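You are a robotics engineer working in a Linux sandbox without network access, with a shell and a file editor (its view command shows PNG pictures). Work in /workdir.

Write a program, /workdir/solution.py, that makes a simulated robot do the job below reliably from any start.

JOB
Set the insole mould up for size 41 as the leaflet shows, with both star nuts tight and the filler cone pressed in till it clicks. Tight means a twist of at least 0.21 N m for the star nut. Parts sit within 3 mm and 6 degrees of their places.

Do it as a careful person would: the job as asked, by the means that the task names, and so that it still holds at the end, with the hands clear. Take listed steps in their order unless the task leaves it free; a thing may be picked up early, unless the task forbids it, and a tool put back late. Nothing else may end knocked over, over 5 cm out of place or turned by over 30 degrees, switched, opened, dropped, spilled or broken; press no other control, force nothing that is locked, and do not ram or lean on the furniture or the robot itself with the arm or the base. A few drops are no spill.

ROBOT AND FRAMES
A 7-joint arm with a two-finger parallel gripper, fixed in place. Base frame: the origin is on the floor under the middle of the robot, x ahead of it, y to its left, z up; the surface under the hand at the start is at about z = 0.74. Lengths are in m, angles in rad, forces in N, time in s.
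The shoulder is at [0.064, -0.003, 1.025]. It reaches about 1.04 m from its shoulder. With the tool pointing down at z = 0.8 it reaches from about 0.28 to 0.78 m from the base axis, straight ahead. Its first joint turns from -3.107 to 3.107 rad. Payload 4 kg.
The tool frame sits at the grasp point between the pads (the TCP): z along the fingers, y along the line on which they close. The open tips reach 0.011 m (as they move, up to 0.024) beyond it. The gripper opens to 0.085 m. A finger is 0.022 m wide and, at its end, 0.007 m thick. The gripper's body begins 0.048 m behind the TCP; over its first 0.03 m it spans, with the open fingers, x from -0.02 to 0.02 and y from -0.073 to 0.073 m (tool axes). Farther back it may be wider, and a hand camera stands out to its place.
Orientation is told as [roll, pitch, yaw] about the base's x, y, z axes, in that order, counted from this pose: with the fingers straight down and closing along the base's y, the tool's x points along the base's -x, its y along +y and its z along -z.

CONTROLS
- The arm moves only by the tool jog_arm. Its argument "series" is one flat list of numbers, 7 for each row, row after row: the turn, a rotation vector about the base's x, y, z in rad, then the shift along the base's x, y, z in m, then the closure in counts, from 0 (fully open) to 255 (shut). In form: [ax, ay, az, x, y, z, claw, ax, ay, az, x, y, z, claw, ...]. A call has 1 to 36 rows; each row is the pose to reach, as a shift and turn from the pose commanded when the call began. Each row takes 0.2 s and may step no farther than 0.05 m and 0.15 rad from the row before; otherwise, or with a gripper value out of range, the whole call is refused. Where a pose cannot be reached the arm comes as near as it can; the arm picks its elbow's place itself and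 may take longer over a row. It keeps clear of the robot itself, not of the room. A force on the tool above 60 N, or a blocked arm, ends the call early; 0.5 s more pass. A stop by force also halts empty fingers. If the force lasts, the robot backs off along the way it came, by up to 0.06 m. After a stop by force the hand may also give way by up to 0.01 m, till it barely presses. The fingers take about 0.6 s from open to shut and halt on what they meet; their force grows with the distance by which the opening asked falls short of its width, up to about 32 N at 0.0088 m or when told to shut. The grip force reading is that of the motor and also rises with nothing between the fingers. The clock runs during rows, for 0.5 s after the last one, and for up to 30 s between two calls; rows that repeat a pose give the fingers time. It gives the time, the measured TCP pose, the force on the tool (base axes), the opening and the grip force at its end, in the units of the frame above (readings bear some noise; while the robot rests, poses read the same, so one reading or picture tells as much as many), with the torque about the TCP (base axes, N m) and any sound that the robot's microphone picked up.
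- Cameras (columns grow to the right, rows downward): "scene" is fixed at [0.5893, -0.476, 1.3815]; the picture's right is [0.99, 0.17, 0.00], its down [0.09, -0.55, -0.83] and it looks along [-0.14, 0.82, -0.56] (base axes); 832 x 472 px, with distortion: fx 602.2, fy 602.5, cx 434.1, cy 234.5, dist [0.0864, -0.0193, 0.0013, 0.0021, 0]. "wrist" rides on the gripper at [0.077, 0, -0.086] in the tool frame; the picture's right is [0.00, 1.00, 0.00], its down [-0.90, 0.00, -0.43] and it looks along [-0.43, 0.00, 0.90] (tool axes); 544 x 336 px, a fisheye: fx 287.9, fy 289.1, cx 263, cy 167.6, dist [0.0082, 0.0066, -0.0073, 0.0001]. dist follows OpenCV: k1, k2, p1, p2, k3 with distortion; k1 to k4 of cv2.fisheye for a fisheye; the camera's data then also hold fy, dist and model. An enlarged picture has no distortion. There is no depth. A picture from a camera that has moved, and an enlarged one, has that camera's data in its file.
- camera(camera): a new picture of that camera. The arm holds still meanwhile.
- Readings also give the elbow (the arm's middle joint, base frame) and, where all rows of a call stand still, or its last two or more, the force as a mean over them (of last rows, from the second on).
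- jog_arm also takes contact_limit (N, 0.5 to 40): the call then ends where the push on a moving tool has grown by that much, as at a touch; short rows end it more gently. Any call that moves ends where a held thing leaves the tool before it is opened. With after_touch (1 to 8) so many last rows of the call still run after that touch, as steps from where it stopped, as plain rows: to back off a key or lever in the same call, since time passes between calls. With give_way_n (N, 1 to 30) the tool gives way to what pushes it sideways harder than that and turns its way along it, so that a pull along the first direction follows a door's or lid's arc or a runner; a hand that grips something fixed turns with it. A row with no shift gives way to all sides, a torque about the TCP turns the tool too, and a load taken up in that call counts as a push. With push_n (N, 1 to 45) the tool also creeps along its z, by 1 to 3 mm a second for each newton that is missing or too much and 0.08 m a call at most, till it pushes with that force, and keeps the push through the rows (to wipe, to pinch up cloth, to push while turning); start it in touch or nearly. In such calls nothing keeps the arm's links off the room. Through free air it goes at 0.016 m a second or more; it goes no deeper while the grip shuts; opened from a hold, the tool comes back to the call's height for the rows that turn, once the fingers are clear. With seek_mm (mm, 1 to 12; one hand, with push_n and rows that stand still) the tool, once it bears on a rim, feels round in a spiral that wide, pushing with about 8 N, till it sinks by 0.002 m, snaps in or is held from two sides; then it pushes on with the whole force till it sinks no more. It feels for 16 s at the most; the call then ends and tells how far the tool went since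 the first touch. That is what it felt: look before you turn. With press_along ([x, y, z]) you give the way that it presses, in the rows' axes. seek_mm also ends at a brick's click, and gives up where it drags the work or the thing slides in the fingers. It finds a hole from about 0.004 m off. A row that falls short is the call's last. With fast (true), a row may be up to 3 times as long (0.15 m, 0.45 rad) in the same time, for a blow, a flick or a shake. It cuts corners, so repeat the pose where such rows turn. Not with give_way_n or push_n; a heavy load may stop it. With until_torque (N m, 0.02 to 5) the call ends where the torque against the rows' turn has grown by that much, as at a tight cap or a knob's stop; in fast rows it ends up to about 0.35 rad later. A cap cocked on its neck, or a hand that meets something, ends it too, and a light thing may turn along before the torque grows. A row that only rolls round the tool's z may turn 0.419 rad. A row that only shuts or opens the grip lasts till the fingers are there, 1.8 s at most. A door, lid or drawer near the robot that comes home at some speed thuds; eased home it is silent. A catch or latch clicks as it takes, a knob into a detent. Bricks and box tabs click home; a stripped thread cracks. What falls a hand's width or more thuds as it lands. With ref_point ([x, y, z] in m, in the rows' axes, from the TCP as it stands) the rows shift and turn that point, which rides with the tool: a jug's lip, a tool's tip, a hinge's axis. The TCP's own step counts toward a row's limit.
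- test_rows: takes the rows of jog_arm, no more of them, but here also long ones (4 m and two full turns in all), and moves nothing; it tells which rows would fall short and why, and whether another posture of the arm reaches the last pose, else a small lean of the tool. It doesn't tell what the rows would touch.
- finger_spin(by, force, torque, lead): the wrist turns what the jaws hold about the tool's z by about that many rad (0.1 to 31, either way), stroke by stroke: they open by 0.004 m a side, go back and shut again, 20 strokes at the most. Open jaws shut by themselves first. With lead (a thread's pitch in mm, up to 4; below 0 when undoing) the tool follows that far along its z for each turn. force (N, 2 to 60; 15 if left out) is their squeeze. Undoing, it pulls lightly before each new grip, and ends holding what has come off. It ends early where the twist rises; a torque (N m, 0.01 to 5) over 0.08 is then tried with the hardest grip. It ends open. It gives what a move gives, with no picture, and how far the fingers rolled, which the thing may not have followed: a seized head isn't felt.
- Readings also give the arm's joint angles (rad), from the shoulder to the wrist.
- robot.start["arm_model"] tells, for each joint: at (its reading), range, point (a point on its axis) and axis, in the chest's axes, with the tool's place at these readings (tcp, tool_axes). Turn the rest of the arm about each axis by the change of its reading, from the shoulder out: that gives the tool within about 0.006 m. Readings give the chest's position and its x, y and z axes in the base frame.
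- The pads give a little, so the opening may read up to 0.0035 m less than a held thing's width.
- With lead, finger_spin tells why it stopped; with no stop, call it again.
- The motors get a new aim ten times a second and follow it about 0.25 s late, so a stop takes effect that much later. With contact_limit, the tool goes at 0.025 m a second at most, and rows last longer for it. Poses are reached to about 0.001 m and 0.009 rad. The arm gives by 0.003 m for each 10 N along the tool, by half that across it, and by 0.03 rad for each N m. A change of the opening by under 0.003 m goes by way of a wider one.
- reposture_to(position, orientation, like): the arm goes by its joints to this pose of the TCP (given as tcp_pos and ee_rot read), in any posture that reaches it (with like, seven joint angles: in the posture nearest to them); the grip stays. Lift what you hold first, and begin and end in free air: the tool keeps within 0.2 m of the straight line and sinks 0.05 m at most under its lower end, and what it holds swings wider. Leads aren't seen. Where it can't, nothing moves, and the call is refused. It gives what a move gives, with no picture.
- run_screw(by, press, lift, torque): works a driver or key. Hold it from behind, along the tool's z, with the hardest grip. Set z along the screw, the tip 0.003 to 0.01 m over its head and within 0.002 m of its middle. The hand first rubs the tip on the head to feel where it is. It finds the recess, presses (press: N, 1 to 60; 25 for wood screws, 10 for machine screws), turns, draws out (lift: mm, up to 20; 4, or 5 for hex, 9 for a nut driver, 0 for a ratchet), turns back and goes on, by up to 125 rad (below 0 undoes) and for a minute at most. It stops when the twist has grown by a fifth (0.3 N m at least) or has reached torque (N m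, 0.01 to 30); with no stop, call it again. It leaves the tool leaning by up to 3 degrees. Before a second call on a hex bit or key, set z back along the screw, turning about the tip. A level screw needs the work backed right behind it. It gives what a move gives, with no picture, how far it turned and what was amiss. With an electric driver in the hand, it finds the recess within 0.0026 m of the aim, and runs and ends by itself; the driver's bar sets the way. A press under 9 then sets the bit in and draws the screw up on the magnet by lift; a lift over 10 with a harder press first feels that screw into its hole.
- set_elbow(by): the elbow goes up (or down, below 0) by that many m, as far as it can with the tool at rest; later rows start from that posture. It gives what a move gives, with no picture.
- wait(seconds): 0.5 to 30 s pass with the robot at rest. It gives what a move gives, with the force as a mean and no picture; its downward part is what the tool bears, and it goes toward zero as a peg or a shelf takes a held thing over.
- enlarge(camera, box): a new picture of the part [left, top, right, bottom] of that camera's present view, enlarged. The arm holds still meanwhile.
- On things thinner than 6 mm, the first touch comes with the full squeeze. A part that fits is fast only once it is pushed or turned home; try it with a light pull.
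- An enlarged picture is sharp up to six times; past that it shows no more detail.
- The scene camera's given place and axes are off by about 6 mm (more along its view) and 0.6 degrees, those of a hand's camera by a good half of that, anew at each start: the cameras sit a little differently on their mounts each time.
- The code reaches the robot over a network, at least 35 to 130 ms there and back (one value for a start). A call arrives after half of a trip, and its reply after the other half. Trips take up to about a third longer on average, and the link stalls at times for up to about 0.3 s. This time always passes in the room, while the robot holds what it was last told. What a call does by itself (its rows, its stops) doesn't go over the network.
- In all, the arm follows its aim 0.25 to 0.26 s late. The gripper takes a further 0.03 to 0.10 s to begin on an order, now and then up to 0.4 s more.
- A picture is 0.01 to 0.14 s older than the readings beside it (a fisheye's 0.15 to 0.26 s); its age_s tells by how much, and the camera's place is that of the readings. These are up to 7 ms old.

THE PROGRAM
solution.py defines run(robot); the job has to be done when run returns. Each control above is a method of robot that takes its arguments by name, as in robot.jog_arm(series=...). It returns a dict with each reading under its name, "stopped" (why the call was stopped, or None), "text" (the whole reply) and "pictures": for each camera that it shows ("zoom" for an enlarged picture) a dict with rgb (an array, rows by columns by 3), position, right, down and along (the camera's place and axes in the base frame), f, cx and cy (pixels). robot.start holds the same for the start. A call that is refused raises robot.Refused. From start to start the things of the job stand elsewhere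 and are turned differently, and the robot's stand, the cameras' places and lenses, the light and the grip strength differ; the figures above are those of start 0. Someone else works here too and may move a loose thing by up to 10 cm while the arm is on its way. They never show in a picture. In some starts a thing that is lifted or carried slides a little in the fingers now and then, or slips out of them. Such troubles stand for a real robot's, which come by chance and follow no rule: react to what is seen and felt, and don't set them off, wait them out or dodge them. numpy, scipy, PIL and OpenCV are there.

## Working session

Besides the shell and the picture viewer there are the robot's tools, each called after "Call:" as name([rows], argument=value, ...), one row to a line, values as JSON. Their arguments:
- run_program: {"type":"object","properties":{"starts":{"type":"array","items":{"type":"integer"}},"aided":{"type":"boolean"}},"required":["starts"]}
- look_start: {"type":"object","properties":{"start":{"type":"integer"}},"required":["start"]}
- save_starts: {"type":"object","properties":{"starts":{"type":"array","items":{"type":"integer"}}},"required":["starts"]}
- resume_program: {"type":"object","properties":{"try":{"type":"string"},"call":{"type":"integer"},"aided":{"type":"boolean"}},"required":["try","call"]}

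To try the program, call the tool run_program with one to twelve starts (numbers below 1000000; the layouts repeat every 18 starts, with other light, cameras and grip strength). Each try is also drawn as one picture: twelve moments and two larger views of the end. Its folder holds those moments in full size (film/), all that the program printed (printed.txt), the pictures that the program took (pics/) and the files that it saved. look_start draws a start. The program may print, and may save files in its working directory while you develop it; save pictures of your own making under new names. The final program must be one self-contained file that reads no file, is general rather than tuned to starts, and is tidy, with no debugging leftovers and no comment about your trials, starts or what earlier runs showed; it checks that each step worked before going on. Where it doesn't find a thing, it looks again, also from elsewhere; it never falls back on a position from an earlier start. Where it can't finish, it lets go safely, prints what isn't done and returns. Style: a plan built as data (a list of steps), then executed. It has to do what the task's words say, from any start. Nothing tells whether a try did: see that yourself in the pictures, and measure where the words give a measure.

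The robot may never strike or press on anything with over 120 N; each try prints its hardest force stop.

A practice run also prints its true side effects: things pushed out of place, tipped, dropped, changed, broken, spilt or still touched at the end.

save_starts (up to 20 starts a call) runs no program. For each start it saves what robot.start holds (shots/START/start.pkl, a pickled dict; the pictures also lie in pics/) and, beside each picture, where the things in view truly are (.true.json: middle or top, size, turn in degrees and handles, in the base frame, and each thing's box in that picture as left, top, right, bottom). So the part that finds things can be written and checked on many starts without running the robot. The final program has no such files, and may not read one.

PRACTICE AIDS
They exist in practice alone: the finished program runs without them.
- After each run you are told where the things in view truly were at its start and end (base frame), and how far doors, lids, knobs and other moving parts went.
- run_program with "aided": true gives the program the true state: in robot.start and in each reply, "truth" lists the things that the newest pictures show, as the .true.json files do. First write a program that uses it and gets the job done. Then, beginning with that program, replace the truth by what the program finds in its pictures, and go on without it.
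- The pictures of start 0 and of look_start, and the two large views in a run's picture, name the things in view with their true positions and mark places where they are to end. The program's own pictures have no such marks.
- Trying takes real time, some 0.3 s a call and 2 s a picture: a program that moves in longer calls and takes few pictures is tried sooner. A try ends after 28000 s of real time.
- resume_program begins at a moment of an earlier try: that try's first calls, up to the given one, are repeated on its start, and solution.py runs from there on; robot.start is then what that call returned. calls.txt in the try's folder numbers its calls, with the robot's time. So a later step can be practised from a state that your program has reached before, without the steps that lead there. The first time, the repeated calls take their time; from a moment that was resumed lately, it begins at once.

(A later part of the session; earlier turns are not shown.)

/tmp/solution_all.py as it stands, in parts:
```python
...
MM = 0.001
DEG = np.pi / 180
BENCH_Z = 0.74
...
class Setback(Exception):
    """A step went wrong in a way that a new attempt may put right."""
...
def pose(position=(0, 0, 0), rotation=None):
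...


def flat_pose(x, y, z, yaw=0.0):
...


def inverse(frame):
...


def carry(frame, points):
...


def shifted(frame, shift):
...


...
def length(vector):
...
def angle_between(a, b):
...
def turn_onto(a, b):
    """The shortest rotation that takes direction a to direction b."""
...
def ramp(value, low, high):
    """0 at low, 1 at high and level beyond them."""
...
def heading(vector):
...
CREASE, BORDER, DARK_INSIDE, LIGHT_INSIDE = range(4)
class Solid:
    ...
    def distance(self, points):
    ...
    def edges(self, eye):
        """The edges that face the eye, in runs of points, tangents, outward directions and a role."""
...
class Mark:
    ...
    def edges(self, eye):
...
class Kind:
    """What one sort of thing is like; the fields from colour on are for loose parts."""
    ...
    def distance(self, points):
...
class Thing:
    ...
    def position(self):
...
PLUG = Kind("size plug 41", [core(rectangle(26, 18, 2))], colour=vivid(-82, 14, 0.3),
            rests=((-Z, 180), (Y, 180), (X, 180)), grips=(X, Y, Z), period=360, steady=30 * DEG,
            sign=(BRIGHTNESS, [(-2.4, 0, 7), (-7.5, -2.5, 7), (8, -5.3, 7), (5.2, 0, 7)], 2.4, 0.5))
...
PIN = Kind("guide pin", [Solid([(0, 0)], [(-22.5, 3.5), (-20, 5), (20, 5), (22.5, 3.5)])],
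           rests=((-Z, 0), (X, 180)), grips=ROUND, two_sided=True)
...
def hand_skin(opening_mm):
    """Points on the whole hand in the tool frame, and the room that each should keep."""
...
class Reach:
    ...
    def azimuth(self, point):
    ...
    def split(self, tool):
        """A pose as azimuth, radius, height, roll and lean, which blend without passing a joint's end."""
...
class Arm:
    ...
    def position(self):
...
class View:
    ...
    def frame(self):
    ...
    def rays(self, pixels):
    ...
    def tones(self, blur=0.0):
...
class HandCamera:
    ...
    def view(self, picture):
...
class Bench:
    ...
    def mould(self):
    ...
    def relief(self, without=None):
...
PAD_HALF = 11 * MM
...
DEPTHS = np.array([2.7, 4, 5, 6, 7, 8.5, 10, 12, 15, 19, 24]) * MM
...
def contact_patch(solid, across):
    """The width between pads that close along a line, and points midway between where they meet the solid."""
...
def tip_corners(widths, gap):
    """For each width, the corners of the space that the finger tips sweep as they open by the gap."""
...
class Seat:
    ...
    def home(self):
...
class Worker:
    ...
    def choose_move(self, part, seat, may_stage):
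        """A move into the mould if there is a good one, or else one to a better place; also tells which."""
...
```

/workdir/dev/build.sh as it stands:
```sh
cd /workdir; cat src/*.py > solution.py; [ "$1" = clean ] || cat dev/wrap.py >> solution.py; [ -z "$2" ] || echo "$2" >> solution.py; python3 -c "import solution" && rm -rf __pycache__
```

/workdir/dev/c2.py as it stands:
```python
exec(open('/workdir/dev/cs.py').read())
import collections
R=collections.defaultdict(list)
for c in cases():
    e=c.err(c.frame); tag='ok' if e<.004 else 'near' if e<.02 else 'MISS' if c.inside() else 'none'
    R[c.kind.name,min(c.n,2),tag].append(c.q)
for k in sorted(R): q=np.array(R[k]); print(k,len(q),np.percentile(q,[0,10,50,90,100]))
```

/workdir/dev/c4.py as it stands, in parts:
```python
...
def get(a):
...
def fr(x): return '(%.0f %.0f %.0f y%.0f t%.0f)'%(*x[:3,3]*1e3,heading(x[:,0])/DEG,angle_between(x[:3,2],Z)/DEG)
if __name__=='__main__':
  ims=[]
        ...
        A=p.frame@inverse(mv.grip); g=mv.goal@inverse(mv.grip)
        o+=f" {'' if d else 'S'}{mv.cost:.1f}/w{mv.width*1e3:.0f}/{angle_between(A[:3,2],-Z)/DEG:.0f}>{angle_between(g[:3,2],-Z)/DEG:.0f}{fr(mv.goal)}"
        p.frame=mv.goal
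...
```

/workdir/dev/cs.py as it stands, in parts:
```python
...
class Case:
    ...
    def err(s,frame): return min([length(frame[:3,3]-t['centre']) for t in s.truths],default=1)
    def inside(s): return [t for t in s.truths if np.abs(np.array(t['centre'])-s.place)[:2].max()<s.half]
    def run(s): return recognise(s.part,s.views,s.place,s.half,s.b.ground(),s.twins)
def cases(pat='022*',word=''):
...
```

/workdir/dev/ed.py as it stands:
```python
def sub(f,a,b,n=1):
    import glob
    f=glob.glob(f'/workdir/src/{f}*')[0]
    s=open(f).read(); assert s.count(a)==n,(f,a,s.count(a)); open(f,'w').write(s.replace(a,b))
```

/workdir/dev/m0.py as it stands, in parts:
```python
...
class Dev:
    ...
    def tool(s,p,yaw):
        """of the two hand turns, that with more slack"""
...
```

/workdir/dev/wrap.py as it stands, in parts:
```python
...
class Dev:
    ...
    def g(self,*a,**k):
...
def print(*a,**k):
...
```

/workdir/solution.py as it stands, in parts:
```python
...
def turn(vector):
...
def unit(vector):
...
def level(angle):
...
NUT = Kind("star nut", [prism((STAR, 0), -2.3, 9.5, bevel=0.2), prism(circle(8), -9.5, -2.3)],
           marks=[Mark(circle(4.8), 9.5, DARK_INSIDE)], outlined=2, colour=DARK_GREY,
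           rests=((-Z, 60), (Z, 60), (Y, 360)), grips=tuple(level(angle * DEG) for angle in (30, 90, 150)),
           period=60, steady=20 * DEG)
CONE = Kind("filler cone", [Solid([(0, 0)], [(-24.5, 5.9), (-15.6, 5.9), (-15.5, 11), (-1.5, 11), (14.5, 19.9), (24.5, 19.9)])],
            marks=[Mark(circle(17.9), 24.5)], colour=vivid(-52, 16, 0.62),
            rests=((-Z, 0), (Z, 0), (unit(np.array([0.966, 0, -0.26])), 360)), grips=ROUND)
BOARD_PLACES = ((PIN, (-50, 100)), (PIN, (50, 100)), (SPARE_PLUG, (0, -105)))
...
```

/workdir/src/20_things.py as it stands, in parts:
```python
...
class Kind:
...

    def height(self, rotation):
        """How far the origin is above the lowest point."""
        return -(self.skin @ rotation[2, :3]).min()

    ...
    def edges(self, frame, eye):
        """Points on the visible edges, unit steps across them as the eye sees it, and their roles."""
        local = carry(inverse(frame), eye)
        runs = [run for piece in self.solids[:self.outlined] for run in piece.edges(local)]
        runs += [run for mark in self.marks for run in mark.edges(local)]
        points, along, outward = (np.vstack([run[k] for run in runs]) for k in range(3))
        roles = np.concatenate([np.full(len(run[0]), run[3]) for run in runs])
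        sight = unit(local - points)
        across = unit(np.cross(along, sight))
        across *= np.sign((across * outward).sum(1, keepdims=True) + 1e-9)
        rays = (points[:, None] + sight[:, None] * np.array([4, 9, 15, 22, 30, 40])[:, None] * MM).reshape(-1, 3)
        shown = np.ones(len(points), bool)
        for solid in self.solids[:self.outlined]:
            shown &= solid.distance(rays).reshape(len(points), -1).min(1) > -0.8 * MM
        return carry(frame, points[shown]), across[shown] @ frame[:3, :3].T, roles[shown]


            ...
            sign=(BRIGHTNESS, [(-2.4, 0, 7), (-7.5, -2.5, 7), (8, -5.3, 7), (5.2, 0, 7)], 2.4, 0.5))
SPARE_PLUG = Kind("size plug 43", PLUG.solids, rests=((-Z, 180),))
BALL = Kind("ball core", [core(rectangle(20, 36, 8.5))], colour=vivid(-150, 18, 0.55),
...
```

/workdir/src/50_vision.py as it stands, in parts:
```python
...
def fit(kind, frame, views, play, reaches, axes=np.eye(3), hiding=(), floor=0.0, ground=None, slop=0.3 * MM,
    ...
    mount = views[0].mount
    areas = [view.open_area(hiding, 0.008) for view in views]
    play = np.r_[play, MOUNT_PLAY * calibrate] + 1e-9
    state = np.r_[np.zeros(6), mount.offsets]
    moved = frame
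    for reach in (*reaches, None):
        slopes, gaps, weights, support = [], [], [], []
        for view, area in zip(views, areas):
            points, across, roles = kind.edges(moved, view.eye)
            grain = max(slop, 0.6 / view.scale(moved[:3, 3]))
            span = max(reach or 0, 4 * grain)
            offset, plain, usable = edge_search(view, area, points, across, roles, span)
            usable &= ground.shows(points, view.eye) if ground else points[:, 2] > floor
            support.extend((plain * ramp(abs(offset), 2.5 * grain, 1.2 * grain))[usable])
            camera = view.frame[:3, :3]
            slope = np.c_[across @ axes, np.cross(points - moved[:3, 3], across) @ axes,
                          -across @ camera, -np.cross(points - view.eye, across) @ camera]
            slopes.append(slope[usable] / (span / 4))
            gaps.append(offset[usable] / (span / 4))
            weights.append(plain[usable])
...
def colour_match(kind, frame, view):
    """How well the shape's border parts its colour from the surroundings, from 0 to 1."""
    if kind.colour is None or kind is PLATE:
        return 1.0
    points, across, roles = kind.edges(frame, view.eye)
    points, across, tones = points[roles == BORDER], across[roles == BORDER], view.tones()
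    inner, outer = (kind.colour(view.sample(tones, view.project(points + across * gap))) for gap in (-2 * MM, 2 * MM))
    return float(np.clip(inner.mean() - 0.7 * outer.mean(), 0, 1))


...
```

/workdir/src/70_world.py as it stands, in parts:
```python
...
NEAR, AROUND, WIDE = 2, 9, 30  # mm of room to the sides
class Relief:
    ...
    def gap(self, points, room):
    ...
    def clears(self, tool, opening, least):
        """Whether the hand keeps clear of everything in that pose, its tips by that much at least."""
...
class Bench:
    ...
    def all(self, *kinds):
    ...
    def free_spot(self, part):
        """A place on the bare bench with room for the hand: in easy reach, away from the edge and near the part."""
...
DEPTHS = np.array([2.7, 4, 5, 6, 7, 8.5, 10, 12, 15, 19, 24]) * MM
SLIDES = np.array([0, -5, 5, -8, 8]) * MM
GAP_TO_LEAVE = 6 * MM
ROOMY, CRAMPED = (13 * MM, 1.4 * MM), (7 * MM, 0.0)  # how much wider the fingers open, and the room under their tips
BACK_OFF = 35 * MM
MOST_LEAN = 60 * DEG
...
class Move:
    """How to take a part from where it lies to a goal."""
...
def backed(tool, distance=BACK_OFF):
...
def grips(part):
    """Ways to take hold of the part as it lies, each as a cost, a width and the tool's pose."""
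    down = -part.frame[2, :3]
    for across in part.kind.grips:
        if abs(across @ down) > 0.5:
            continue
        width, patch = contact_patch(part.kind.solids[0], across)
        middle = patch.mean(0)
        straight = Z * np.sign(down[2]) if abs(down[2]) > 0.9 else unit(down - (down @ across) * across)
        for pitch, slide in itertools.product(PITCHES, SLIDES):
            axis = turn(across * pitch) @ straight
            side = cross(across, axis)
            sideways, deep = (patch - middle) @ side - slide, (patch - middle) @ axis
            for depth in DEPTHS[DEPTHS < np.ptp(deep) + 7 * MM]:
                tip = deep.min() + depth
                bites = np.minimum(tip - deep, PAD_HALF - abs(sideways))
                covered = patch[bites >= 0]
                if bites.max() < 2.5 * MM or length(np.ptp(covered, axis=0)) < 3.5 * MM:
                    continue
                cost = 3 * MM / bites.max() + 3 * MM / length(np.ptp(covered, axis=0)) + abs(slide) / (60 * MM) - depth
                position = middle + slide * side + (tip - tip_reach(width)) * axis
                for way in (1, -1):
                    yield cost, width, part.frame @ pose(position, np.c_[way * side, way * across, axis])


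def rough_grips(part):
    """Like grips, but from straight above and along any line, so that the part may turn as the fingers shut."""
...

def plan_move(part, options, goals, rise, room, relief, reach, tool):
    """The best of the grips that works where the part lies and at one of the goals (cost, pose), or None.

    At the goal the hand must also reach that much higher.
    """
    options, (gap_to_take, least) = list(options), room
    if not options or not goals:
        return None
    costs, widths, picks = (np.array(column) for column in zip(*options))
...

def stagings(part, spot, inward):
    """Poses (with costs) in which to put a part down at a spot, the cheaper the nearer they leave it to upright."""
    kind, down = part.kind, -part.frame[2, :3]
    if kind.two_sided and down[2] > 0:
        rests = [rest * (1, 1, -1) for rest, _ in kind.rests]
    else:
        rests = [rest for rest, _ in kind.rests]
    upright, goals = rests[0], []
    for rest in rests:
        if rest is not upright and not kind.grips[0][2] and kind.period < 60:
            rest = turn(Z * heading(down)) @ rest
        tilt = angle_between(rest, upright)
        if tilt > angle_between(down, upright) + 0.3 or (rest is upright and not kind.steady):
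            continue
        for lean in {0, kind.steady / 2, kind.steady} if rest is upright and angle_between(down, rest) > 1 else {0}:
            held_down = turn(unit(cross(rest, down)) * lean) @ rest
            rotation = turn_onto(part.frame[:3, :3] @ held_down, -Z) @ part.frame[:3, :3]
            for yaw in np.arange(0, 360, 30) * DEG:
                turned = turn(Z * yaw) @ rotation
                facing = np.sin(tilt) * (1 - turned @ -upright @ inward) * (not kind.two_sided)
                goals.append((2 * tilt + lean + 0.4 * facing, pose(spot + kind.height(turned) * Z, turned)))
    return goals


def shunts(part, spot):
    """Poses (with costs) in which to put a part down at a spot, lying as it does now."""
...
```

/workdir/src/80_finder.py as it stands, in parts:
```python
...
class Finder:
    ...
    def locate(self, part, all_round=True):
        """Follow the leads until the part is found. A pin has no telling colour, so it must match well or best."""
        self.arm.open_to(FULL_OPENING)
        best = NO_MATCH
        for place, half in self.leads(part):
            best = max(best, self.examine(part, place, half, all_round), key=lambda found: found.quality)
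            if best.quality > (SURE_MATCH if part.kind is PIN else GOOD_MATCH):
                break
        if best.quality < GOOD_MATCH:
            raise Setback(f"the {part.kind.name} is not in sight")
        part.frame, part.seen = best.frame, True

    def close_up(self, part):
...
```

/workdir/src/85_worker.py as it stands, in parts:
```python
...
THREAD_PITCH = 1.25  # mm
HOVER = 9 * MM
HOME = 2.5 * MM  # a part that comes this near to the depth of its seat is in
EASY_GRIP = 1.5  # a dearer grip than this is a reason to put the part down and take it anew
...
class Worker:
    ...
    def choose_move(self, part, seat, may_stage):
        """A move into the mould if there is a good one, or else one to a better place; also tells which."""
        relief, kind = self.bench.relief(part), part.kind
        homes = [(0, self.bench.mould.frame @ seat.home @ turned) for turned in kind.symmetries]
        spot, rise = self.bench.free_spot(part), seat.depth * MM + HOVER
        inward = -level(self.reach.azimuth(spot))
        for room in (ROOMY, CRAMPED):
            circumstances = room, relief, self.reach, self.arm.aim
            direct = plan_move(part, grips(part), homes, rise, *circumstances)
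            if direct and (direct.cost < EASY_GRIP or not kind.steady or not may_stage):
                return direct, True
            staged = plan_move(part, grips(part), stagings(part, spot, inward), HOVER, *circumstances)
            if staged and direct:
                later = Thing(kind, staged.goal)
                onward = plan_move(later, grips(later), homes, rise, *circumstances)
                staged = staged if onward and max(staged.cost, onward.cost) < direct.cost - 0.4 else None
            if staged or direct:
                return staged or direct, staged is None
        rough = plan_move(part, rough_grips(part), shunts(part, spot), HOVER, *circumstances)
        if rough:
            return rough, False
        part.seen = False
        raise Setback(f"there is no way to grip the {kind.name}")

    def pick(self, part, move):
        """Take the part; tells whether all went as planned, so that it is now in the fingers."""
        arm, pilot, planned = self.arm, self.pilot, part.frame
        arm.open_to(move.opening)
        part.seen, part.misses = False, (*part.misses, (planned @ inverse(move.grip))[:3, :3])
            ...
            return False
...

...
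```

View /workdir/start0/pics/000_scene.png

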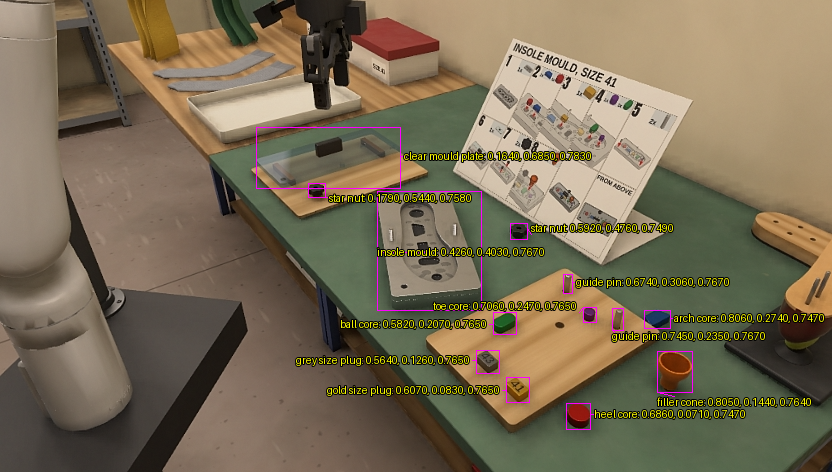

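```bash
cd /workdir; cp -r src src_022; cat > /tmp/e1.py <<'EOF'
exec(open('/workdir/dev/ed.py').read())
# 1. no visible edges
sub('50',"""            points, across, roles = kind.edges(moved, view.eye)
            grain""","""            points, across, roles = kind.edges(moved, view.eye)
            if not len(points):
                return frame, 0.0
            grain""")
sub('20',"""            shown &= solid.distance(rays).reshape(len(points), -1).min(1) > -0.8 * MM""",
"""            shown &= solid.distance(rays.reshape(-1, 3)).reshape(rays.shape[:2]).min(1) > -0.8 * MM""")
sub('20',"""        rays = (points[:, None] + sight[:, None] * np.array([4, 9, 15, 22, 30, 40])[:, None] * MM).reshape(-1, 3)
""","""        rays = points[:, None] + sight[:, None] * np.array([4, 9, 15, 22, 30, 40])[:, None] * MM
""")
# 2. only the first solid has the part's colour
sub('20',"""        runs = [run for piece in self.solids[:self.outlined] for run in piece.edges(local)]
""","""        runs = [run if solid is self.solids[0] else (*run[:3], CREASE)
                for solid in self.solids[:self.outlined] for run in solid.edges(local)]
""")
sub('50',"""    points, across, tones = points[roles == BORDER], across[roles == BORDER], view.tones()
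""","""    points, across, tones = points[roles == BORDER], across[roles == BORDER], view.tones()
    if not len(points):
        return 0.0
""")
EOF
python3 /tmp/e1.py; sh dev/build.sh; cat dev/c2.py; cat dev/t1.py | head -30; cat > dev/c5.py <<'EOF'
exec(open('/workdir/dev/cs.py').read())
word=sys.argv[1]; pat=sys.argv[2] if len(sys.argv)>2 else '022*'
for c in cases(pat,word):
    ins=c.inside()
    if not ins: continue
    t=ins[0]
    if len(sys.argv)>3 and not eval(sys.argv[3]): continue
    M=c.run()
    print(c.name,c.n,'was q%.2f e%.0f t%.0f'%(c.q,c.err(c.frame)*1e3,angle_between(c.frame[:3,2],Z)/DEG),'now q%.2f e%.1f t%.0f'%(M.quality,c.err(M.frame)*1e3,angle_between(M.frame[:3,2],Z)/DEG),'true t',t['tilt'],flush=True)
EOF
time python3 dev/c5.py nut '022*' "t['tilt']>10"
```

```text
< truncated: earlier output is in /tmp/bash_jobs.1000/86d90d9c7a14/stdout >
0.49 e2 t0 now q0.71 e0.6 t180 true t 180
022/88/1303 3 was q0.44 e1 t180 now q0.73 e0.6 t180 true t 180
022/88/1305 1 was q0.49 e1 t180 now q0.84 e0.6 t180 true t 180
022/88/1309 3 was q0.48 e1 t180 now q0.79 e0.6 t180 true t 180
022/88/1333 1 was q0.52 e2 t0 now q0.82 e0.5 t180 true t 180
022/88/1338 3 was q0.46 e1 t180 now q0.74 e0.5 t180 true t 180
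022/88/1358 1 was q0.50 e2 t0 now q0.75 e0.5 t180 true t 179
022/88/1362 3 was q0.47 e1 t180 now q0.79 e0.5 t180 true t 179
022/88/1384 1 was q0.56 e2 t0 now q0.67 e0.9 t180 true t 180
022/88/1388 3 was q0.45 e1 t180 now q0.73 e0.6 t180 true t 180
022/88/1392 1 was q0.53 e2 t0 now q0.69 e0.7 t180 true t 180
022/88/1396 3 was q0.45 e1 t180 now q0.74 e0.8 t180 true t 180
022/88/1418 1 was q0.51 e2 t0 now q0.68 e0.5 t180 true t 180
022/88/1422 3 was q0.44 e1 t180 now q0.72 e0.5 t180 true t 180
022/88/1426 1 was q0.49 e2 t0 now q0.71 e0.6 t180 true t 180
022/88/1430 3 was q0.43 e1 t180 now q0.70 e0.6 t180 true t 180
022/88/1436 1 was q0.60 e2 t0 now q0.70 e0.5 t180 true t 180
022/88/1440 3 was q0.45 e1 t0 now q0.69 e1.1 t178 true t 180
022/88/1467 1 was q0.52 e2 t0 now q0.76 e0.6 t180 true t 180
022/88/1472 3 was q0.45 e1 t0 now q0.73 e0.6 t180 true t 180
022/88/1479 1 was q0.57 e2 t0 now q0.83 e0.6 t180 true t 180
022/88/1483 3 was q0.43 e1 t180 now q0.73 e0.5 t180 true t 180
022/88/1487 1 was q0.50 e2 t0 now q0.68 e0.5 t180 true t 180
022/88/1491 3 was q0.46 e1 t180 now q0.73 e0.5 t180 true t 180
022/88/1510 1 was q0.51 e2 t0 now q0.78 e0.7 t180 true t 180
022/88/1515 3 was q0.44 e1 t180 now q0.71 e0.6 t180 true t 180
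022/88/1519 1 was q0.50 e3 t0 now q0.67 e0.6 t180 true t 180
022/88/1523 3 was q0.45 e1 t0 now q0.69 e0.6 t180 true t 180
022/88/1530 1 was q0.54 e1 t0 now q0.66 e0.6 t180 true t 180
022/88/1534 3 was q0.45 e1 t180 now q0.75 e0.7 t180 true t 180
022/88/1553 1 was q0.53 e1 t0 now q0.79 e0.9 t180 true t 180
022/88/1557 3 was q0.43 e1 t0 now q0.69 e0.8 t180 true t 180
022/88/1561 1 was q0.48 e3 t0 now q0.64 e0.7 t180 true t 180
022/88/1565 3 was q0.43 e1 t0 now q0.70 e0.8 t180 true t 180
022/88/1569 1 was q0.47 e1 t180 now q0.81 e0.8 t180 true t 180
022/88/1573 3 was q0.43 e1 t180 now q0.73 e0.8 t180 true t 180
022/88/1610 1 was q0.65 e1 t0 now q0.79 e1.2 t180 true t 180
022/88/1614 3 was q0.45 e1 t0 now q0.70 e0.8 t180 true t 180
022/88/1618 1 was q0.49 e2 t0 now q0.66 e0.8 t180 true t 180
022/88/1622 3 was q0.44 e1 t0 now q0.70 e0.9 t180 true t 180
022/88/1626 1 was q0.45 e1 t180 now q0.79 e0.5 t180 true t 180
022/88/1630 3 was q0.47 e1 t180 now q0.77 e0.6 t180 true t 180
022/88/1649 1 was q0.55 e1 t0 now q0.79 e0.6 t180 true t 180
022/88/1653 3 was q0.42 e1 t180 now q0.71 e0.6 t180 true t 180
022/88/1659 1 was q0.48 e3 t0 now q0.69 e0.6 t180 true t 180
022/88/1663 3 was q0.45 e1 t180 now q0.73 e0.6 t180 true t 180
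022/88/1667 1 was q0.51 e1 t180 now q0.83 e0.8 t180 true t 180
022/88/1671 3 was q0.48 e1 t180 now q0.78 e0.7 t180 true t 180
022/88/1693 1 was q0.53 e2 t0 now q0.81 e0.7 t180 true t 180
022/88/1698 3 was q0.44 e1 t180 now q0.73 e0.6 t180 true t 180
022/88/1702 1 was q0.48 e3 t0 now q0.68 e0.6 t180 true t 180
022/88/1706 3 was q0.45 e1 t0 now q0.70 e0.6 t180 true t 180
022/88/1713 1 was q0.54 e1 t0 now q0.69 e0.6 t180 true t 180
022/88/1717 3 was q0.46 e1 t180 now q0.76 e0.7 t180 true t 180
022/88/1738 1 was q0.55 e1 t0 now q0.80 e0.8 t180 true t 180
022/88/1742 3 was q0.44 e1 t180 now q0.73 e0.8 t180 true t 180
022/88/1746 1 was q0.50 e3 t0 now q0.61 e0.9 t180 true t 180
022/88/1750 3 was q0.42 e2 t0 now q0.67 e0.9 t180 true t 180
022/88/1754 1 was q0.47 e1 t180 now q0.79 e1.4 t180 true t 180
022/88/1758 3 was q0.42 e1 t180 now q0.68 e1.0 t180 true t 180
022/88/1797 1 was q0.54 e2 t0 now q0.74 e0.7 t180 true t 180
022/88/1801 3 was q0.49 e1 t180 now q0.80 e0.7 t180 true t 180
022/88/1819 1 was q0.57 e2 t0 now q0.69 e0.6 t180 true t 180
022/88/1823 3 was q0.44 e1 t0 now q0.68 e0.4 t179 true t 180
022/88/1827 1 was q0.50 e2 t0 now q0.69 e0.8 t180 true t 180
Still running in the background as job /tmp/bash_jobs.1000/86d90d9c7a14 (pid 2491).
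```

```bash
kill -- -$(cat /tmp/bash_jobs.1000/86d90d9c7a14/pid); awk '{split($0,a,"now "); n=split(a[2],b," "); t=substr(b[3],2); tt=b[6]; if ((t-tt>12)||(tt-t>12)|| (tt<170 && $2==3)) print}' /tmp/bash_jobs.1000/86d90d9c7a14/stdout | head -40; wc -l /tmp/bash_jobs.1000/86d90d9c7a14/stdout
```

```text
022/72/0594 3 was q0.57 e1 t90 now q0.70 e0.6 t90 true t 90
022/72/0616 1 was q0.50 e4 t0 now q0.51 e4.2 t0 true t 54
022/72/0621 3 was q0.74 e1 t56 now q0.62 e7.2 t125 true t 54
022/74/0472 3 was q0.58 e1 t90 now q0.71 e0.8 t90 true t 90
022/77/0917 3 was q0.73 e1 t54 now q0.65 e7.3 t126 true t 53
022/78/0586 1 was q0.54 e4 t0 now q0.54 e4.2 t0 true t 53
022/78/0590 3 was q0.37 e3 t18 now q0.57 e7.2 t126 true t 53
022/78/0592 1 was q0.41 e6 t90 now q0.43 e1.7 t90 true t 53
022/78/0596 3 was q0.64 e1 t54 now q0.67 e0.6 t54 true t 53
022/80/1311 3 was q0.54 e1 t90 now q0.68 e0.7 t90 true t 90
022/80/1338 3 was q0.58 e1 t90 now q0.71 e0.8 t90 true t 90
268 /tmp/bash_jobs.1000/86d90d9c7a14/stdout
```

```bash
cd /workdir; cat > /tmp/e1.py <<'EOF'
exec(open('/workdir/dev/ed.py').read())
sub('20',"""           rests=((-Z, 60), (Z, 60), (Y, 360)), grips=tuple(level(angle * DEG) for angle in (30, 90, 150)),
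           period=60, steady=20 * DEG)""","""           rests=((-Z, 60), (Z, 60), (Y, 360), (turn(X * 53 * DEG) @ -Z, 360)),
           grips=tuple(level(angle * DEG) for angle in (30, 90, 150)), period=60, steady=20 * DEG)""")
sub('20',"(unit(np.array([0.966, 0, -0.26])), 360)","(turn(Y * 15 * DEG) @ X, 360)")
EOF
python3 /tmp/e1.py; sh dev/build.sh; python3 -c "
from solution import *
print(NUT.rests[3],CONE.rests[2])"; time python3 dev/c5.py nut '022*' "10<t['tilt']<170"
```

```text
(array([ 0. ,  0.8, -0.6]), 360) (array([ 1. ,  0. , -0.3]), 360)
022/72/0589 1 was q0.63 e1 t90 now q0.72 e0.7 t90 true t 90
022/72/0594 3 was q0.57 e1 t90 now q0.70 e0.6 t90 true t 90
022/72/0616 1 was q0.50 e4 t0 now q0.80 e0.5 t53 true t 54
022/72/0621 3 was q0.74 e1 t56 now q0.76 e0.4 t53 true t 54
022/74/0468 1 was q0.60 e1 t90 now q0.69 e0.7 t90 true t 90
022/74/0472 3 was q0.58 e1 t90 now q0.71 e0.8 t90 true t 90
022/77/0917 3 was q0.73 e1 t54 now q0.83 e0.6 t53 true t 53
022/78/0586 1 was q0.54 e4 t0 now q0.78 e0.6 t53 true t 53
022/78/0590 3 was q0.37 e3 t18 now q0.73 e0.5 t53 true t 53
022/78/0592 1 was q0.41 e6 t90 now q0.70 e0.3 t53 true t 53
022/78/0596 3 was q0.64 e1 t54 now q0.71 e0.3 t53 true t 53
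022/80/1307 1 was q0.59 e1 t90 now q0.77 e1.1 t90 true t 90
022/80/1311 3 was q0.54 e1 t90 now q0.68 e0.7 t90 true t 90
022/80/1334 1 was q0.55 e1 t90 now q0.63 e0.8 t90 true t 90
022/80/1338 3 was q0.58 e1 t90 now q0.71 e0.8 t90 true t 90
real	1m28.160s
user	1m24.918s
sys	0m0.721s
```

```bash
cd /workdir; cat > /tmp/e1.py <<'EOF'
exec(open('/workdir/dev/ed.py').read())
sub('70',"""    down = -part.frame[2, :3]
    for across in part.kind.grips:
        if abs(across @ down) > 0.5:
            continue
        width, patch = contact_patch(part.kind.solids[0], across)
""","""    down, floor = -part.frame[2, :3], part.kind.height(part.frame)
    for across in part.kind.grips:
        if abs(across @ down) > 0.5:
            continue
        width, patch = contact_patch(part.kind.solids[0], across)
""")
sub('70',"""            for depth in DEPTHS[DEPTHS < np.ptp(deep) + 7 * MM]:
""","""            corner = (middle + slide * side + deep.min() * axis) @ down + PAD_HALF * abs(side @ down)
            depths = np.r_[DEPTHS, (floor - corner - OVER_FLOOR) / (axis @ down)]
            for depth in depths[depths < np.ptp(deep) + 7 * MM]:
""")
sub('70',"""SLIDES = np.array([0, -5, 5, -8, 8]) * MM
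""","""OVER_FLOOR = np.array([0.5, 1.6]) * MM  # heights of the tips' lowest corner in the deepest grips
SLIDES = np.array([0, -5, 5, -8, 8]) * MM
""")
sub('20',"""    def height(self, rotation):
""","""    def trued(self, frame):
        \"\"\"The same pose, with a round part turned about its axis so that its y is level.\"\"\"
        return frame @ flat_pose(0, 0, 0, heading(-frame[2]) * (self.period < 60))

    def height(self, rotation):
""")
sub('20',"""SPARE_PLUG = Kind("size plug 43", PLUG.solids, rests=((-Z, 180),))""","""SPARE_PLUG = Kind("size plug 43", PLUG.solids, rests=((-Z, 180),), period=180)""")
sub('80',"""        part.frame, part.seen = best.frame, True
""","""        part.frame, part.seen = part.kind.trued(best.frame), True
""")
sub('70',"""        if rest is not upright and not kind.grips[0][2] and kind.period < 60:
            rest = turn(Z * heading(down)) @ rest
""","")
EOF
python3 /tmp/e1.py; sh dev/build.sh; cat > dev/c6.py <<'EOF'
exec(open('/workdir/dev/c4.py').read().split("if __name__")[0])
word=sys.argv[1]; last=None
for c in cases(sys.argv[2],word):
    if c.n<3 or c.err(c.frame)>.004 or (abs(c.frame[2,2])>.95 and len(sys.argv)<4): continue
    if last is not None and length(last-c.frame[:3,3])<.01: continue
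    last=c.frame[:3,3]
    a=c.name.replace('/','_start',1).replace('/',':')
    c,w,p,seat=get(a); p.frame=p.kind.trued(p.frame); o=a+fr(p.frame); t0=time.time()
    for k in range(4):
        try: mv,d=w.choose_move(p,seat,k<3)
        except Setback as e: o+=' NONE'; break
        A=p.frame@inverse(mv.grip); g=mv.goal@inverse(mv.grip)
        o+=f" {'' if d else 'S'}{mv.cost:.1f}/w{mv.width*1e3:.0f}/{angle_between(A[:3,2],-Z)/DEG:.0f}>{angle_between(g[:3,2],-Z)/DEG:.0f}"+('' if d else fr(mv.goal))
        p.frame=mv.goal
        if d: break
        if angle_between(p.frame[:3,2]*np.sign(p.frame[2,2]),Z)<.8: Q=turn_onto(p.frame[:3,2]*np.sign(p.frame[2,2]),Z)@p.frame[:3,:3]; p.frame=pose((*p.position[:2],.74+p.kind.height(Q)),Q)
        p.frame=p.kind.trued(p.frame)
    print(o,'%.0fs'%(time.time()-t0),flush=True)
EOF
time python3 dev/c6.py pin '022*'
```

```text
022_start72:0320(614 371 745 y138 t90) S4.1/w10/0>0(256 436 745 y180 t90) S4.1/w10/0>0(256 436 745 y-42 t90) S4.1/w10/0>0(256 436 745 y138 t90) S4.1/w10/0>0(256 436 745 y-42 t90) 2s
022_start72:0347(594 351 745 y44 t90) S4.1/w10/0>0(256 436 745 y180 t90) S4.1/w10/0>0(256 436 745 y44 t90) S4.1/w10/0>0(256 436 745 y-136 t90) S4.1/w10/0>0(256 436 745 y44 t90) 2s
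022_start72:0362(584 410 745 y45 t90) S4.1/w10/0>0(256 436 745 y180 t90) S4.1/w10/0>0(256 436 745 y45 t90) S4.1/w10/0>0(256 436 745 y-135 t90) S4.1/w10/0>0(256 436 745 y45 t90) 2s
022_start72:0385(258 436 745 y44 t89) 3.3/w10/37>52 0s
022_start73:0289(597 279 762 y-76 t95) 3.0/w10/37>48 0s
022_start73:0338(629 189 762 y100 t90) S4.1/w10/0>0(640 12 745 y-80 t90) S4.1/w10/0>0(640 12 745 y100 t90) S4.1/w10/0>0(640 12 745 y-80 t90) S4.1/w10/0>0(640 12 745 y100 t90) 3s
022_start73:0379(648 9 745 y100 t90) S4.1/w10/0>0(648 8 745 y180 t90) S4.1/w10/0>0(648 8 745 y-80 t90) S4.1/w10/0>0(648 8 745 y100 t90) S4.1/w10/0>0(648 8 745 y-80 t90) 2s
022_start75:0385(564 465 774 y16 t90) S4.1/w10/0>0(352 424 745 y180 t90) S4.1/w10/0>0(352 424 745 y16 t90) S4.1/w10/0>0(352 424 745 y-164 t90) S4.1/w10/0>0(352 424 745 y16 t90) 2s
022_start75:0431(336 433 745 y15 t90) S4.1/w10/0>0(344 428 745 y180 t90) S4.1/w10/0>0(344 428 745 y15 t90) S4.1/w10/0>0(344 428 745 y-165 t90) S4.1/w10/0>0(344 428 745 y15 t90) 2s
022_start78:0346(350 535 764 y103 t89) NONE 1s
022_start80:0282(449 372 764 y63 t90) NONE 1s
022_start80:0368(669 263 745 y8 t90) S4.1/w10/0>0(508 184 745 y180 t90) S4.1/w10/0>0(508 184 745 y8 t90) S4.1/w10/0>0(508 184 745 y-172 t90) S4.1/w10/0>0(508 184 745 y8 t90) 3s
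022_start80:0395(516 184 745 y8 t89) S4.2/w10/5>4(508 184 745 y-172 t90) S4.1/w10/0>0(508 184 745 y-180 t90) S4.1/w10/0>0(508 184 745 y8 t90) S4.1/w10/0>0(508 184 745 y-172 t90) 2s
022_start80:1100(449 373 763 y-116 t92) NONE 1s
022_start84:0363(346 401 774 y120 t90) S4.1/w10/0>0(248 408 745 y180 t90) S4.1/w10/0>0(248 408 745 y-60 t90) S4.1/w10/0>0(248 408 745 y120 t90) S4.1/w10/0>0(248 408 745 y-60 t90) 2s
022_start84:0391(240 396 745 y120 t90) S4.1/w10/0>0(248 408 745 y180 t90) S4.1/w10/0>0(248 408 745 y-60 t90) S4.1/w10/0>0(248 408 745 y120 t90) S4.1/w10/0>0(248 408 745 y-60 t90) 2s
022_start87:0380(422 314 745 y147 t90) S4.1/w10/0>0(680 56 745 y180 t90) S4.1/w10/0>0(680 56 745 y-33 t90) S4.1/w10/0>0(680 56 745 y147 t90) S4.1/w10/0>0(680 56 745 y-33 t90) 2s
022_start87:0403(421 325 745 y135 t90) S4.1/w10/0>0(680 56 745 y180 t90) S4.1/w10/0>0(680 56 745 y-45 t90) S4.1/w10/0>0(680 56 745 y135 t90) S4.1/w10/0>0(680 56 745 y-45 t90) 2s
022_start87:0430(429 359 745 y75 t90) S2.1/w45/0>0(680 56 745 y75 t90) S4.1/w10/0>0(680 56 745 y180 t90) S4.1/w10/0>0(680 56 745 y75 t90) S4.1/w10/0>0(680 56 745 y-105 t90) 2s
022_start87:0496(534 401 745 y78 t90) S4.1/w10/0>0(536 400 745 y180 t90) S4.1/w10/0>0(536 400 745 y78 t90) S4.1/w10/0>0(536 400 745 y-102 t90) S4.1/w10/0>0(536 400 745 y78 t90) 2s
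real	0m39.822s
user	0m38.926s
sys	0m0.500s
```

```bash
cd /workdir; cat > /tmp/d1.py <<'EOF'
exec(open('/workdir/dev/c4.py').read().split("if __name__")[0])
c,w,p,seat=get('022_start84:0391'); p.frame=p.kind.trued(p.frame)
R=w.bench.relief(p); homes=[(0,w.bench.mould.frame@seat.home@t) for t in p.kind.symmetries]
print(contact_patch(PIN.solids[0],Y))
for cost,wd,T in list(grips(p))[::2]:
    lean=angle_between(T[:3,2],-Z)/DEG
    if lean<29 : continue
    low=carry(T,tip_corners(np.array([wd]),.007)[0])[:,2].min()-BENCH_Z
    if low<0: continue
    G=[h@inverse(p.frame)@T for _,h in homes]; G=[g for g in G if g[2,2]<-.5]
    print('%.2f lean %.0f low %.1f'%(cost,lean,low*1e3), 'goal low',['%.1f'%((carry(g,tip_corners(np.array([wd]),.006)[0])[:,2].min()-.769)*1e3) for g in G[:1]])
EOF
python3 /tmp/d1.py 2>&1 | tail -50
```

```text
1.34 lean 37 low 0.2 goal low ['6.3']
1.35 lean 37 low 0.5 goal low ['6.6']
1.56 lean 37 low 0.8 goal low ['-9.5']
1.49 lean 37 low 0.5 goal low ['-9.7']
1.99 lean 37 low 1.0 goal low ['10.7']
1.72 lean 37 low 0.5 goal low ['10.3']
1.32 lean 30 low 0.8 goal low []
1.26 lean 30 low 0.5 goal low []
1.25 lean 30 low 0.3 goal low []
1.33 lean 30 low 0.5 goal low []
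1.65 lean 30 low 1.3 goal low []
1.37 lean 30 low 0.5 goal low []
1.41 lean 30 low 0.5 goal low []
1.45 lean 30 low 0.5 goal low []
1.50 lean 30 low 0.7 goal low []
1.43 lean 30 low 0.5 goal low []
1.37 lean 30 low 0.8 goal low ['-1.3']
1.26 lean 30 low 0.5 goal low ['-1.4']
1.41 lean 30 low 0.5 goal low ['4.3']
1.41 lean 30 low 0.5 goal low ['4.3']
1.29 lean 30 low 0.3 goal low ['-7.4']
1.33 lean 30 low 0.5 goal low ['-7.2']
1.56 lean 30 low 0.7 goal low ['7.9']
1.43 lean 30 low 0.5 goal low ['7.8']
1.45 lean 30 low 0.5 goal low ['-10.7']
1.21 lean 37 low 0.0 goal low ['-0.1']
1.36 lean 37 low 0.5 goal low ['0.3']
1.61 lean 37 low 1.0 goal low ['6.9']
1.34 lean 37 low 0.2 goal low ['6.3']
1.35 lean 37 low 0.5 goal low ['6.6']
1.47 lean 37 low 0.5 goal low ['-5.9']
1.99 lean 37 low 1.0 goal low ['10.7']
1.72 lean 37 low 0.5 goal low ['10.3']
1.56 lean 37 low 0.8 goal low ['-9.5']
1.49 lean 37 low 0.5 goal low ['-9.7']
1.61 lean 45 low 1.2 goal low ['3.7']
1.25 lean 45 low 0.2 goal low ['2.7']
1.32 lean 45 low 0.5 goal low ['3.0']
1.84 lean 45 low 0.9 goal low ['10.4']
1.42 lean 45 low 0.2 goal low ['9.7']
1.55 lean 45 low 0.5 goal low ['10.1']
1.35 lean 45 low 0.2 goal low ['-4.4']
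1.39 lean 45 low 0.5 goal low ['-4.1']
1.49 lean 45 low 0.5 goal low ['-8.3']
1.43 lean 52 low 0.8 goal low ['6.4']
1.37 lean 52 low 0.5 goal low ['6.1']
1.47 lean 52 low 0.7 goal low ['-1.8']
1.47 lean 52 low 0.5 goal low ['-2.1']
1.49 lean 52 low 0.6 goal low ['-6.8']
1.49 lean 52 low 0.5 goal low ['-6.9']
```

```bash
cd /workdir; cat > /tmp/e1.py <<'EOF'
exec(open('/workdir/dev/ed.py').read())
s=open('/workdir/src/70_world.py').read()
a=s.index('def plan_move('); b=s.index('def stagings(')
s=s[:a]+'''class Planner:
    """Picks grips that keep the hand within reach and clear of the things on the bench."""

    def __init__(self, relief, reach, tool):
        self.relief, self.reach, self.tool = relief, reach, tool

    def rate(self, tools, widths, gap, least):
        """The cost of each pose of the hand as it opens by the gap; infinite where it is plainly impossible."""
        lean, spare = np.arccos(np.clip(-tools[:, 2, 2], -1, 1)), self.reach.spare(tools)
        points = tip_corners(widths, gap) @ tools[:, :3, :3].transpose(0, 2, 1) + tools[:, None, :3, 3]
        near, around = (self.relief.gap(points, room).min(1) for room in (NEAR, AROUND))
        cost = 0.5 * (lean / (40 * DEG)) ** 2 + 0.2 * ramp(spare, 25 * MM, 0) + 0.1 * (around < 0)
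        return np.where((lean < MOST_LEAN) & (spare > 0) & (near > least), cost, np.inf)

    def workable(self, tool, width, gap, least, rise):
        hands = (tool, width), (tool, width + gap), (backed(tool), width + gap)
        return (min(map(self.reach.slack, (tool, shifted(tool, rise * Z), backed(tool, 15 * MM)))) > 0
                and all(self.relief.clears(*hand, least) for hand in hands))

    def move_with(self, room, part, options, goals, rise):
        (extra, gap, least), (costs, widths, picks) = room, map(np.array, zip(*options))

        @lru_cache(maxsize=None)
        def can_take(index):
            hand = hand_skin(round(widths[index] / MM) + 4)[0]
            return (self.workable(picks[index], widths[index], gap, least, 15 * MM)
                    and part.distance(carry(backed(picks[index], -2 * MM), hand)).min() > 0)

        costs = extra + costs + self.rate(picks, widths, gap, least) - 0.01 * picks[:, :3, 0] @ self.tool[:3, 0]
        for miss in part.misses:
            costs += 0.3 * ramp((picks[:, :3, :3] * miss).sum((1, 2)), 2.6, 3)
        costs, widths, picks = (array[np.isfinite(costs)] for array in (costs, widths, picks))
        motions = [goal @ inverse(part.frame) for _, goal in goals]
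        totals = np.array([costs + cost + self.rate(motion @ picks, widths, GAP_TO_LEAVE, least) - 0.01 * motion[0, 0]
                           for (cost, _), motion in zip(goals, motions)])
        for flat in np.argsort(totals, axis=None)[:np.isfinite(totals).sum()]:
            choice, index = np.unravel_index(flat, totals.shape)
            if can_take(index) and self.workable(motions[choice] @ picks[index], widths[index], GAP_TO_LEAVE, least, rise):
                return Move(totals[choice, index], widths[index], widths[index] + gap,
                            inverse(picks[index]) @ part.frame, goals[choice][1])
        return None

    def move(self, part, options, goals, rise=HOVER):
        """The best of the grips that works where the part lies and at one of the goals (cost, pose), or None.

        At the goal the hand must also reach that much higher.
        """
        options = list(options)
        moves = (self.move_with(room, part, options, goals, rise) for room in ROOMS if options and goals)
        return next(filter(None, moves), None)


'''+s[b:]
open('/workdir/src/70_world.py','w').write(s)
sub('70',"""ROOMY, CRAMPED = (13 * MM, 1.4 * MM), (7 * MM, 0.0)  # how much wider the fingers open, and the room under their tips
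""","""ROOMS = ((0, 13 * MM, 1.4 * MM), (2.5, 7 * MM, 0))  # a cost, how much wider the fingers open, the room under their tips
HOVER = 9 * MM
""")
sub('85',"""HOVER = 9 * MM
""","")
s=open('/workdir/src/85_worker.py').read()
a=s.index('        relief, kind = self.bench.relief(part), part.kind'); b=s.index('    def pick(self')
s=s[:a]+'''        kind, planner = part.kind, Planner(self.bench.relief(part), self.reach, self.arm.aim)
        homes = [(0, self.bench.mould.frame @ seat.home @ turned) for turned in kind.symmetries]

        def way_home(thing):
            return planner.move(thing, grips(thing), homes, seat.depth * MM + HOVER)

        direct = way_home(part)
        if direct and (direct.cost < EASY_GRIP or not kind.steady or not may_stage):
            return direct, True
        spot = self.bench.free_spot(part)
        goals = stagings(part, spot, -level(self.reach.azimuth(spot)))
        if not kind.steady:
            goals = [(cost, goal) for cost, goal in goals if way_home(Thing(kind, goal))] or goals
        staged = planner.move(part, grips(part), goals)
        if direct:
            onward = staged and way_home(Thing(kind, staged.goal))
            if not onward or max(staged.cost, onward.cost) > direct.cost - 0.4:
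                return direct, True
        staged = staged or planner.move(part, rough_grips(part), shunts(part, spot))
        if staged:
            return staged, False
        part.seen = False
        raise Setback(f"there is no way to grip the {kind.name}")

'''+s[b:]
open('/workdir/src/85_worker.py','w').write(s)
EOF
python3 /tmp/e1.py; sh dev/build.sh;  time python3 dev/c6.py pin '022*'; python3 dev/c4.py 022_start88:92 022_start78:346 022_start80:282 022_start80:1258 022_start84:162 022_start87:430 022_start87:504 022_start80:1311
```

```text
022_start72:0320(614 371 745 y138 t90) 5.0/w10/45>45 0s
022_start72:0347(594 351 745 y44 t90) S4.1/w10/0>0(256 436 745 y180 t90) 5.2/w10/37>53 3s
022_start72:0362(584 410 745 y45 t90) S4.1/w10/0>0(256 436 745 y180 t90) 5.2/w10/37>53 3s
022_start72:0385(258 436 745 y44 t89) 3.3/w10/37>52 0s
022_start73:0289(597 279 762 y-76 t95) 3.0/w10/37>48 0s
022_start73:0338(629 189 762 y100 t90) S6.6/w10/0>0(640 12 745 y-80 t90) 5.0/w10/45>45 4s
022_start73:0379(648 9 745 y100 t90) 5.0/w10/45>45 0s
022_start75:0385(564 465 774 y16 t90) 5.1/w10/37>53 0s
022_start75:0431(336 433 745 y15 t90) 5.1/w10/45>45 0s
022_start78:0346(350 535 764 y103 t89) NONE 3s
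022_start80:0282(449 372 764 y63 t90) NONE 3s
022_start80:0368(669 263 745 y8 t90) S6.6/w10/0>0(508 184 745 y180 t90) 5.1/w10/37>53 3s
022_start80:0395(516 184 745 y8 t89) 5.0/w10/37>52 0s
022_start80:1100(449 373 763 y-116 t92) NONE 3s
022_start84:0363(346 401 774 y120 t90) 5.0/w10/45>45 0s
022_start84:0391(240 396 745 y120 t90) 5.0/w10/45>45 0s
022_start87:0380(422 314 745 y147 t90) S4.1/w10/0>0(680 56 745 y180 t90) 5.1/w10/37>53 3s
022_start87:0403(421 325 745 y135 t90) S4.1/w10/0>0(680 56 745 y180 t90) 5.0/w10/45>45 4s
022_start87:0430(429 359 745 y75 t90) S2.1/w45/0>0(680 56 745 y75 t90) 5.0/w10/45>45 3s
022_start87:0496(534 401 745 y78 t90) 5.1/w10/37>53 0s
022_start88:92 arch core(742 322 756 y66 t129) NONE 0s
022_start78:346 guide pin(350 535 764 y14 t89) NONE 3s
022_start80:282 guide pin(449 372 764 y63 t90) NONE 3s
022_start80:1258 guide pin(450 373 764 y18 t88) NONE 3s
022_start84:162 size plug 41(548 200 747 y-53 t0) NONE 1s
022_start87:430 guide pin(429 359 745 y75 t90) S2.1/w45/0>0(680 56 745 y75 t90) 5.0/w10/45>45(361 320 776 y-106 t180) 4s
022_start87:504 guide pin(534 401 745 y77 t90) 5.1/w10/37>53(361 320 776 y-46 t180) 0s
022_start80:1311 star nut(390 151 755 y-164 t90) S4.9/w29/30>30(508 184 755 y106 t90) S2.8/w29/38>48(508 184 752 y-164 t20) 0.4/w29/0>0(494 301 796 y-144 t0) 1s
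real	0m40.207s
user	0m39.638s
sys	0m0.292s
```

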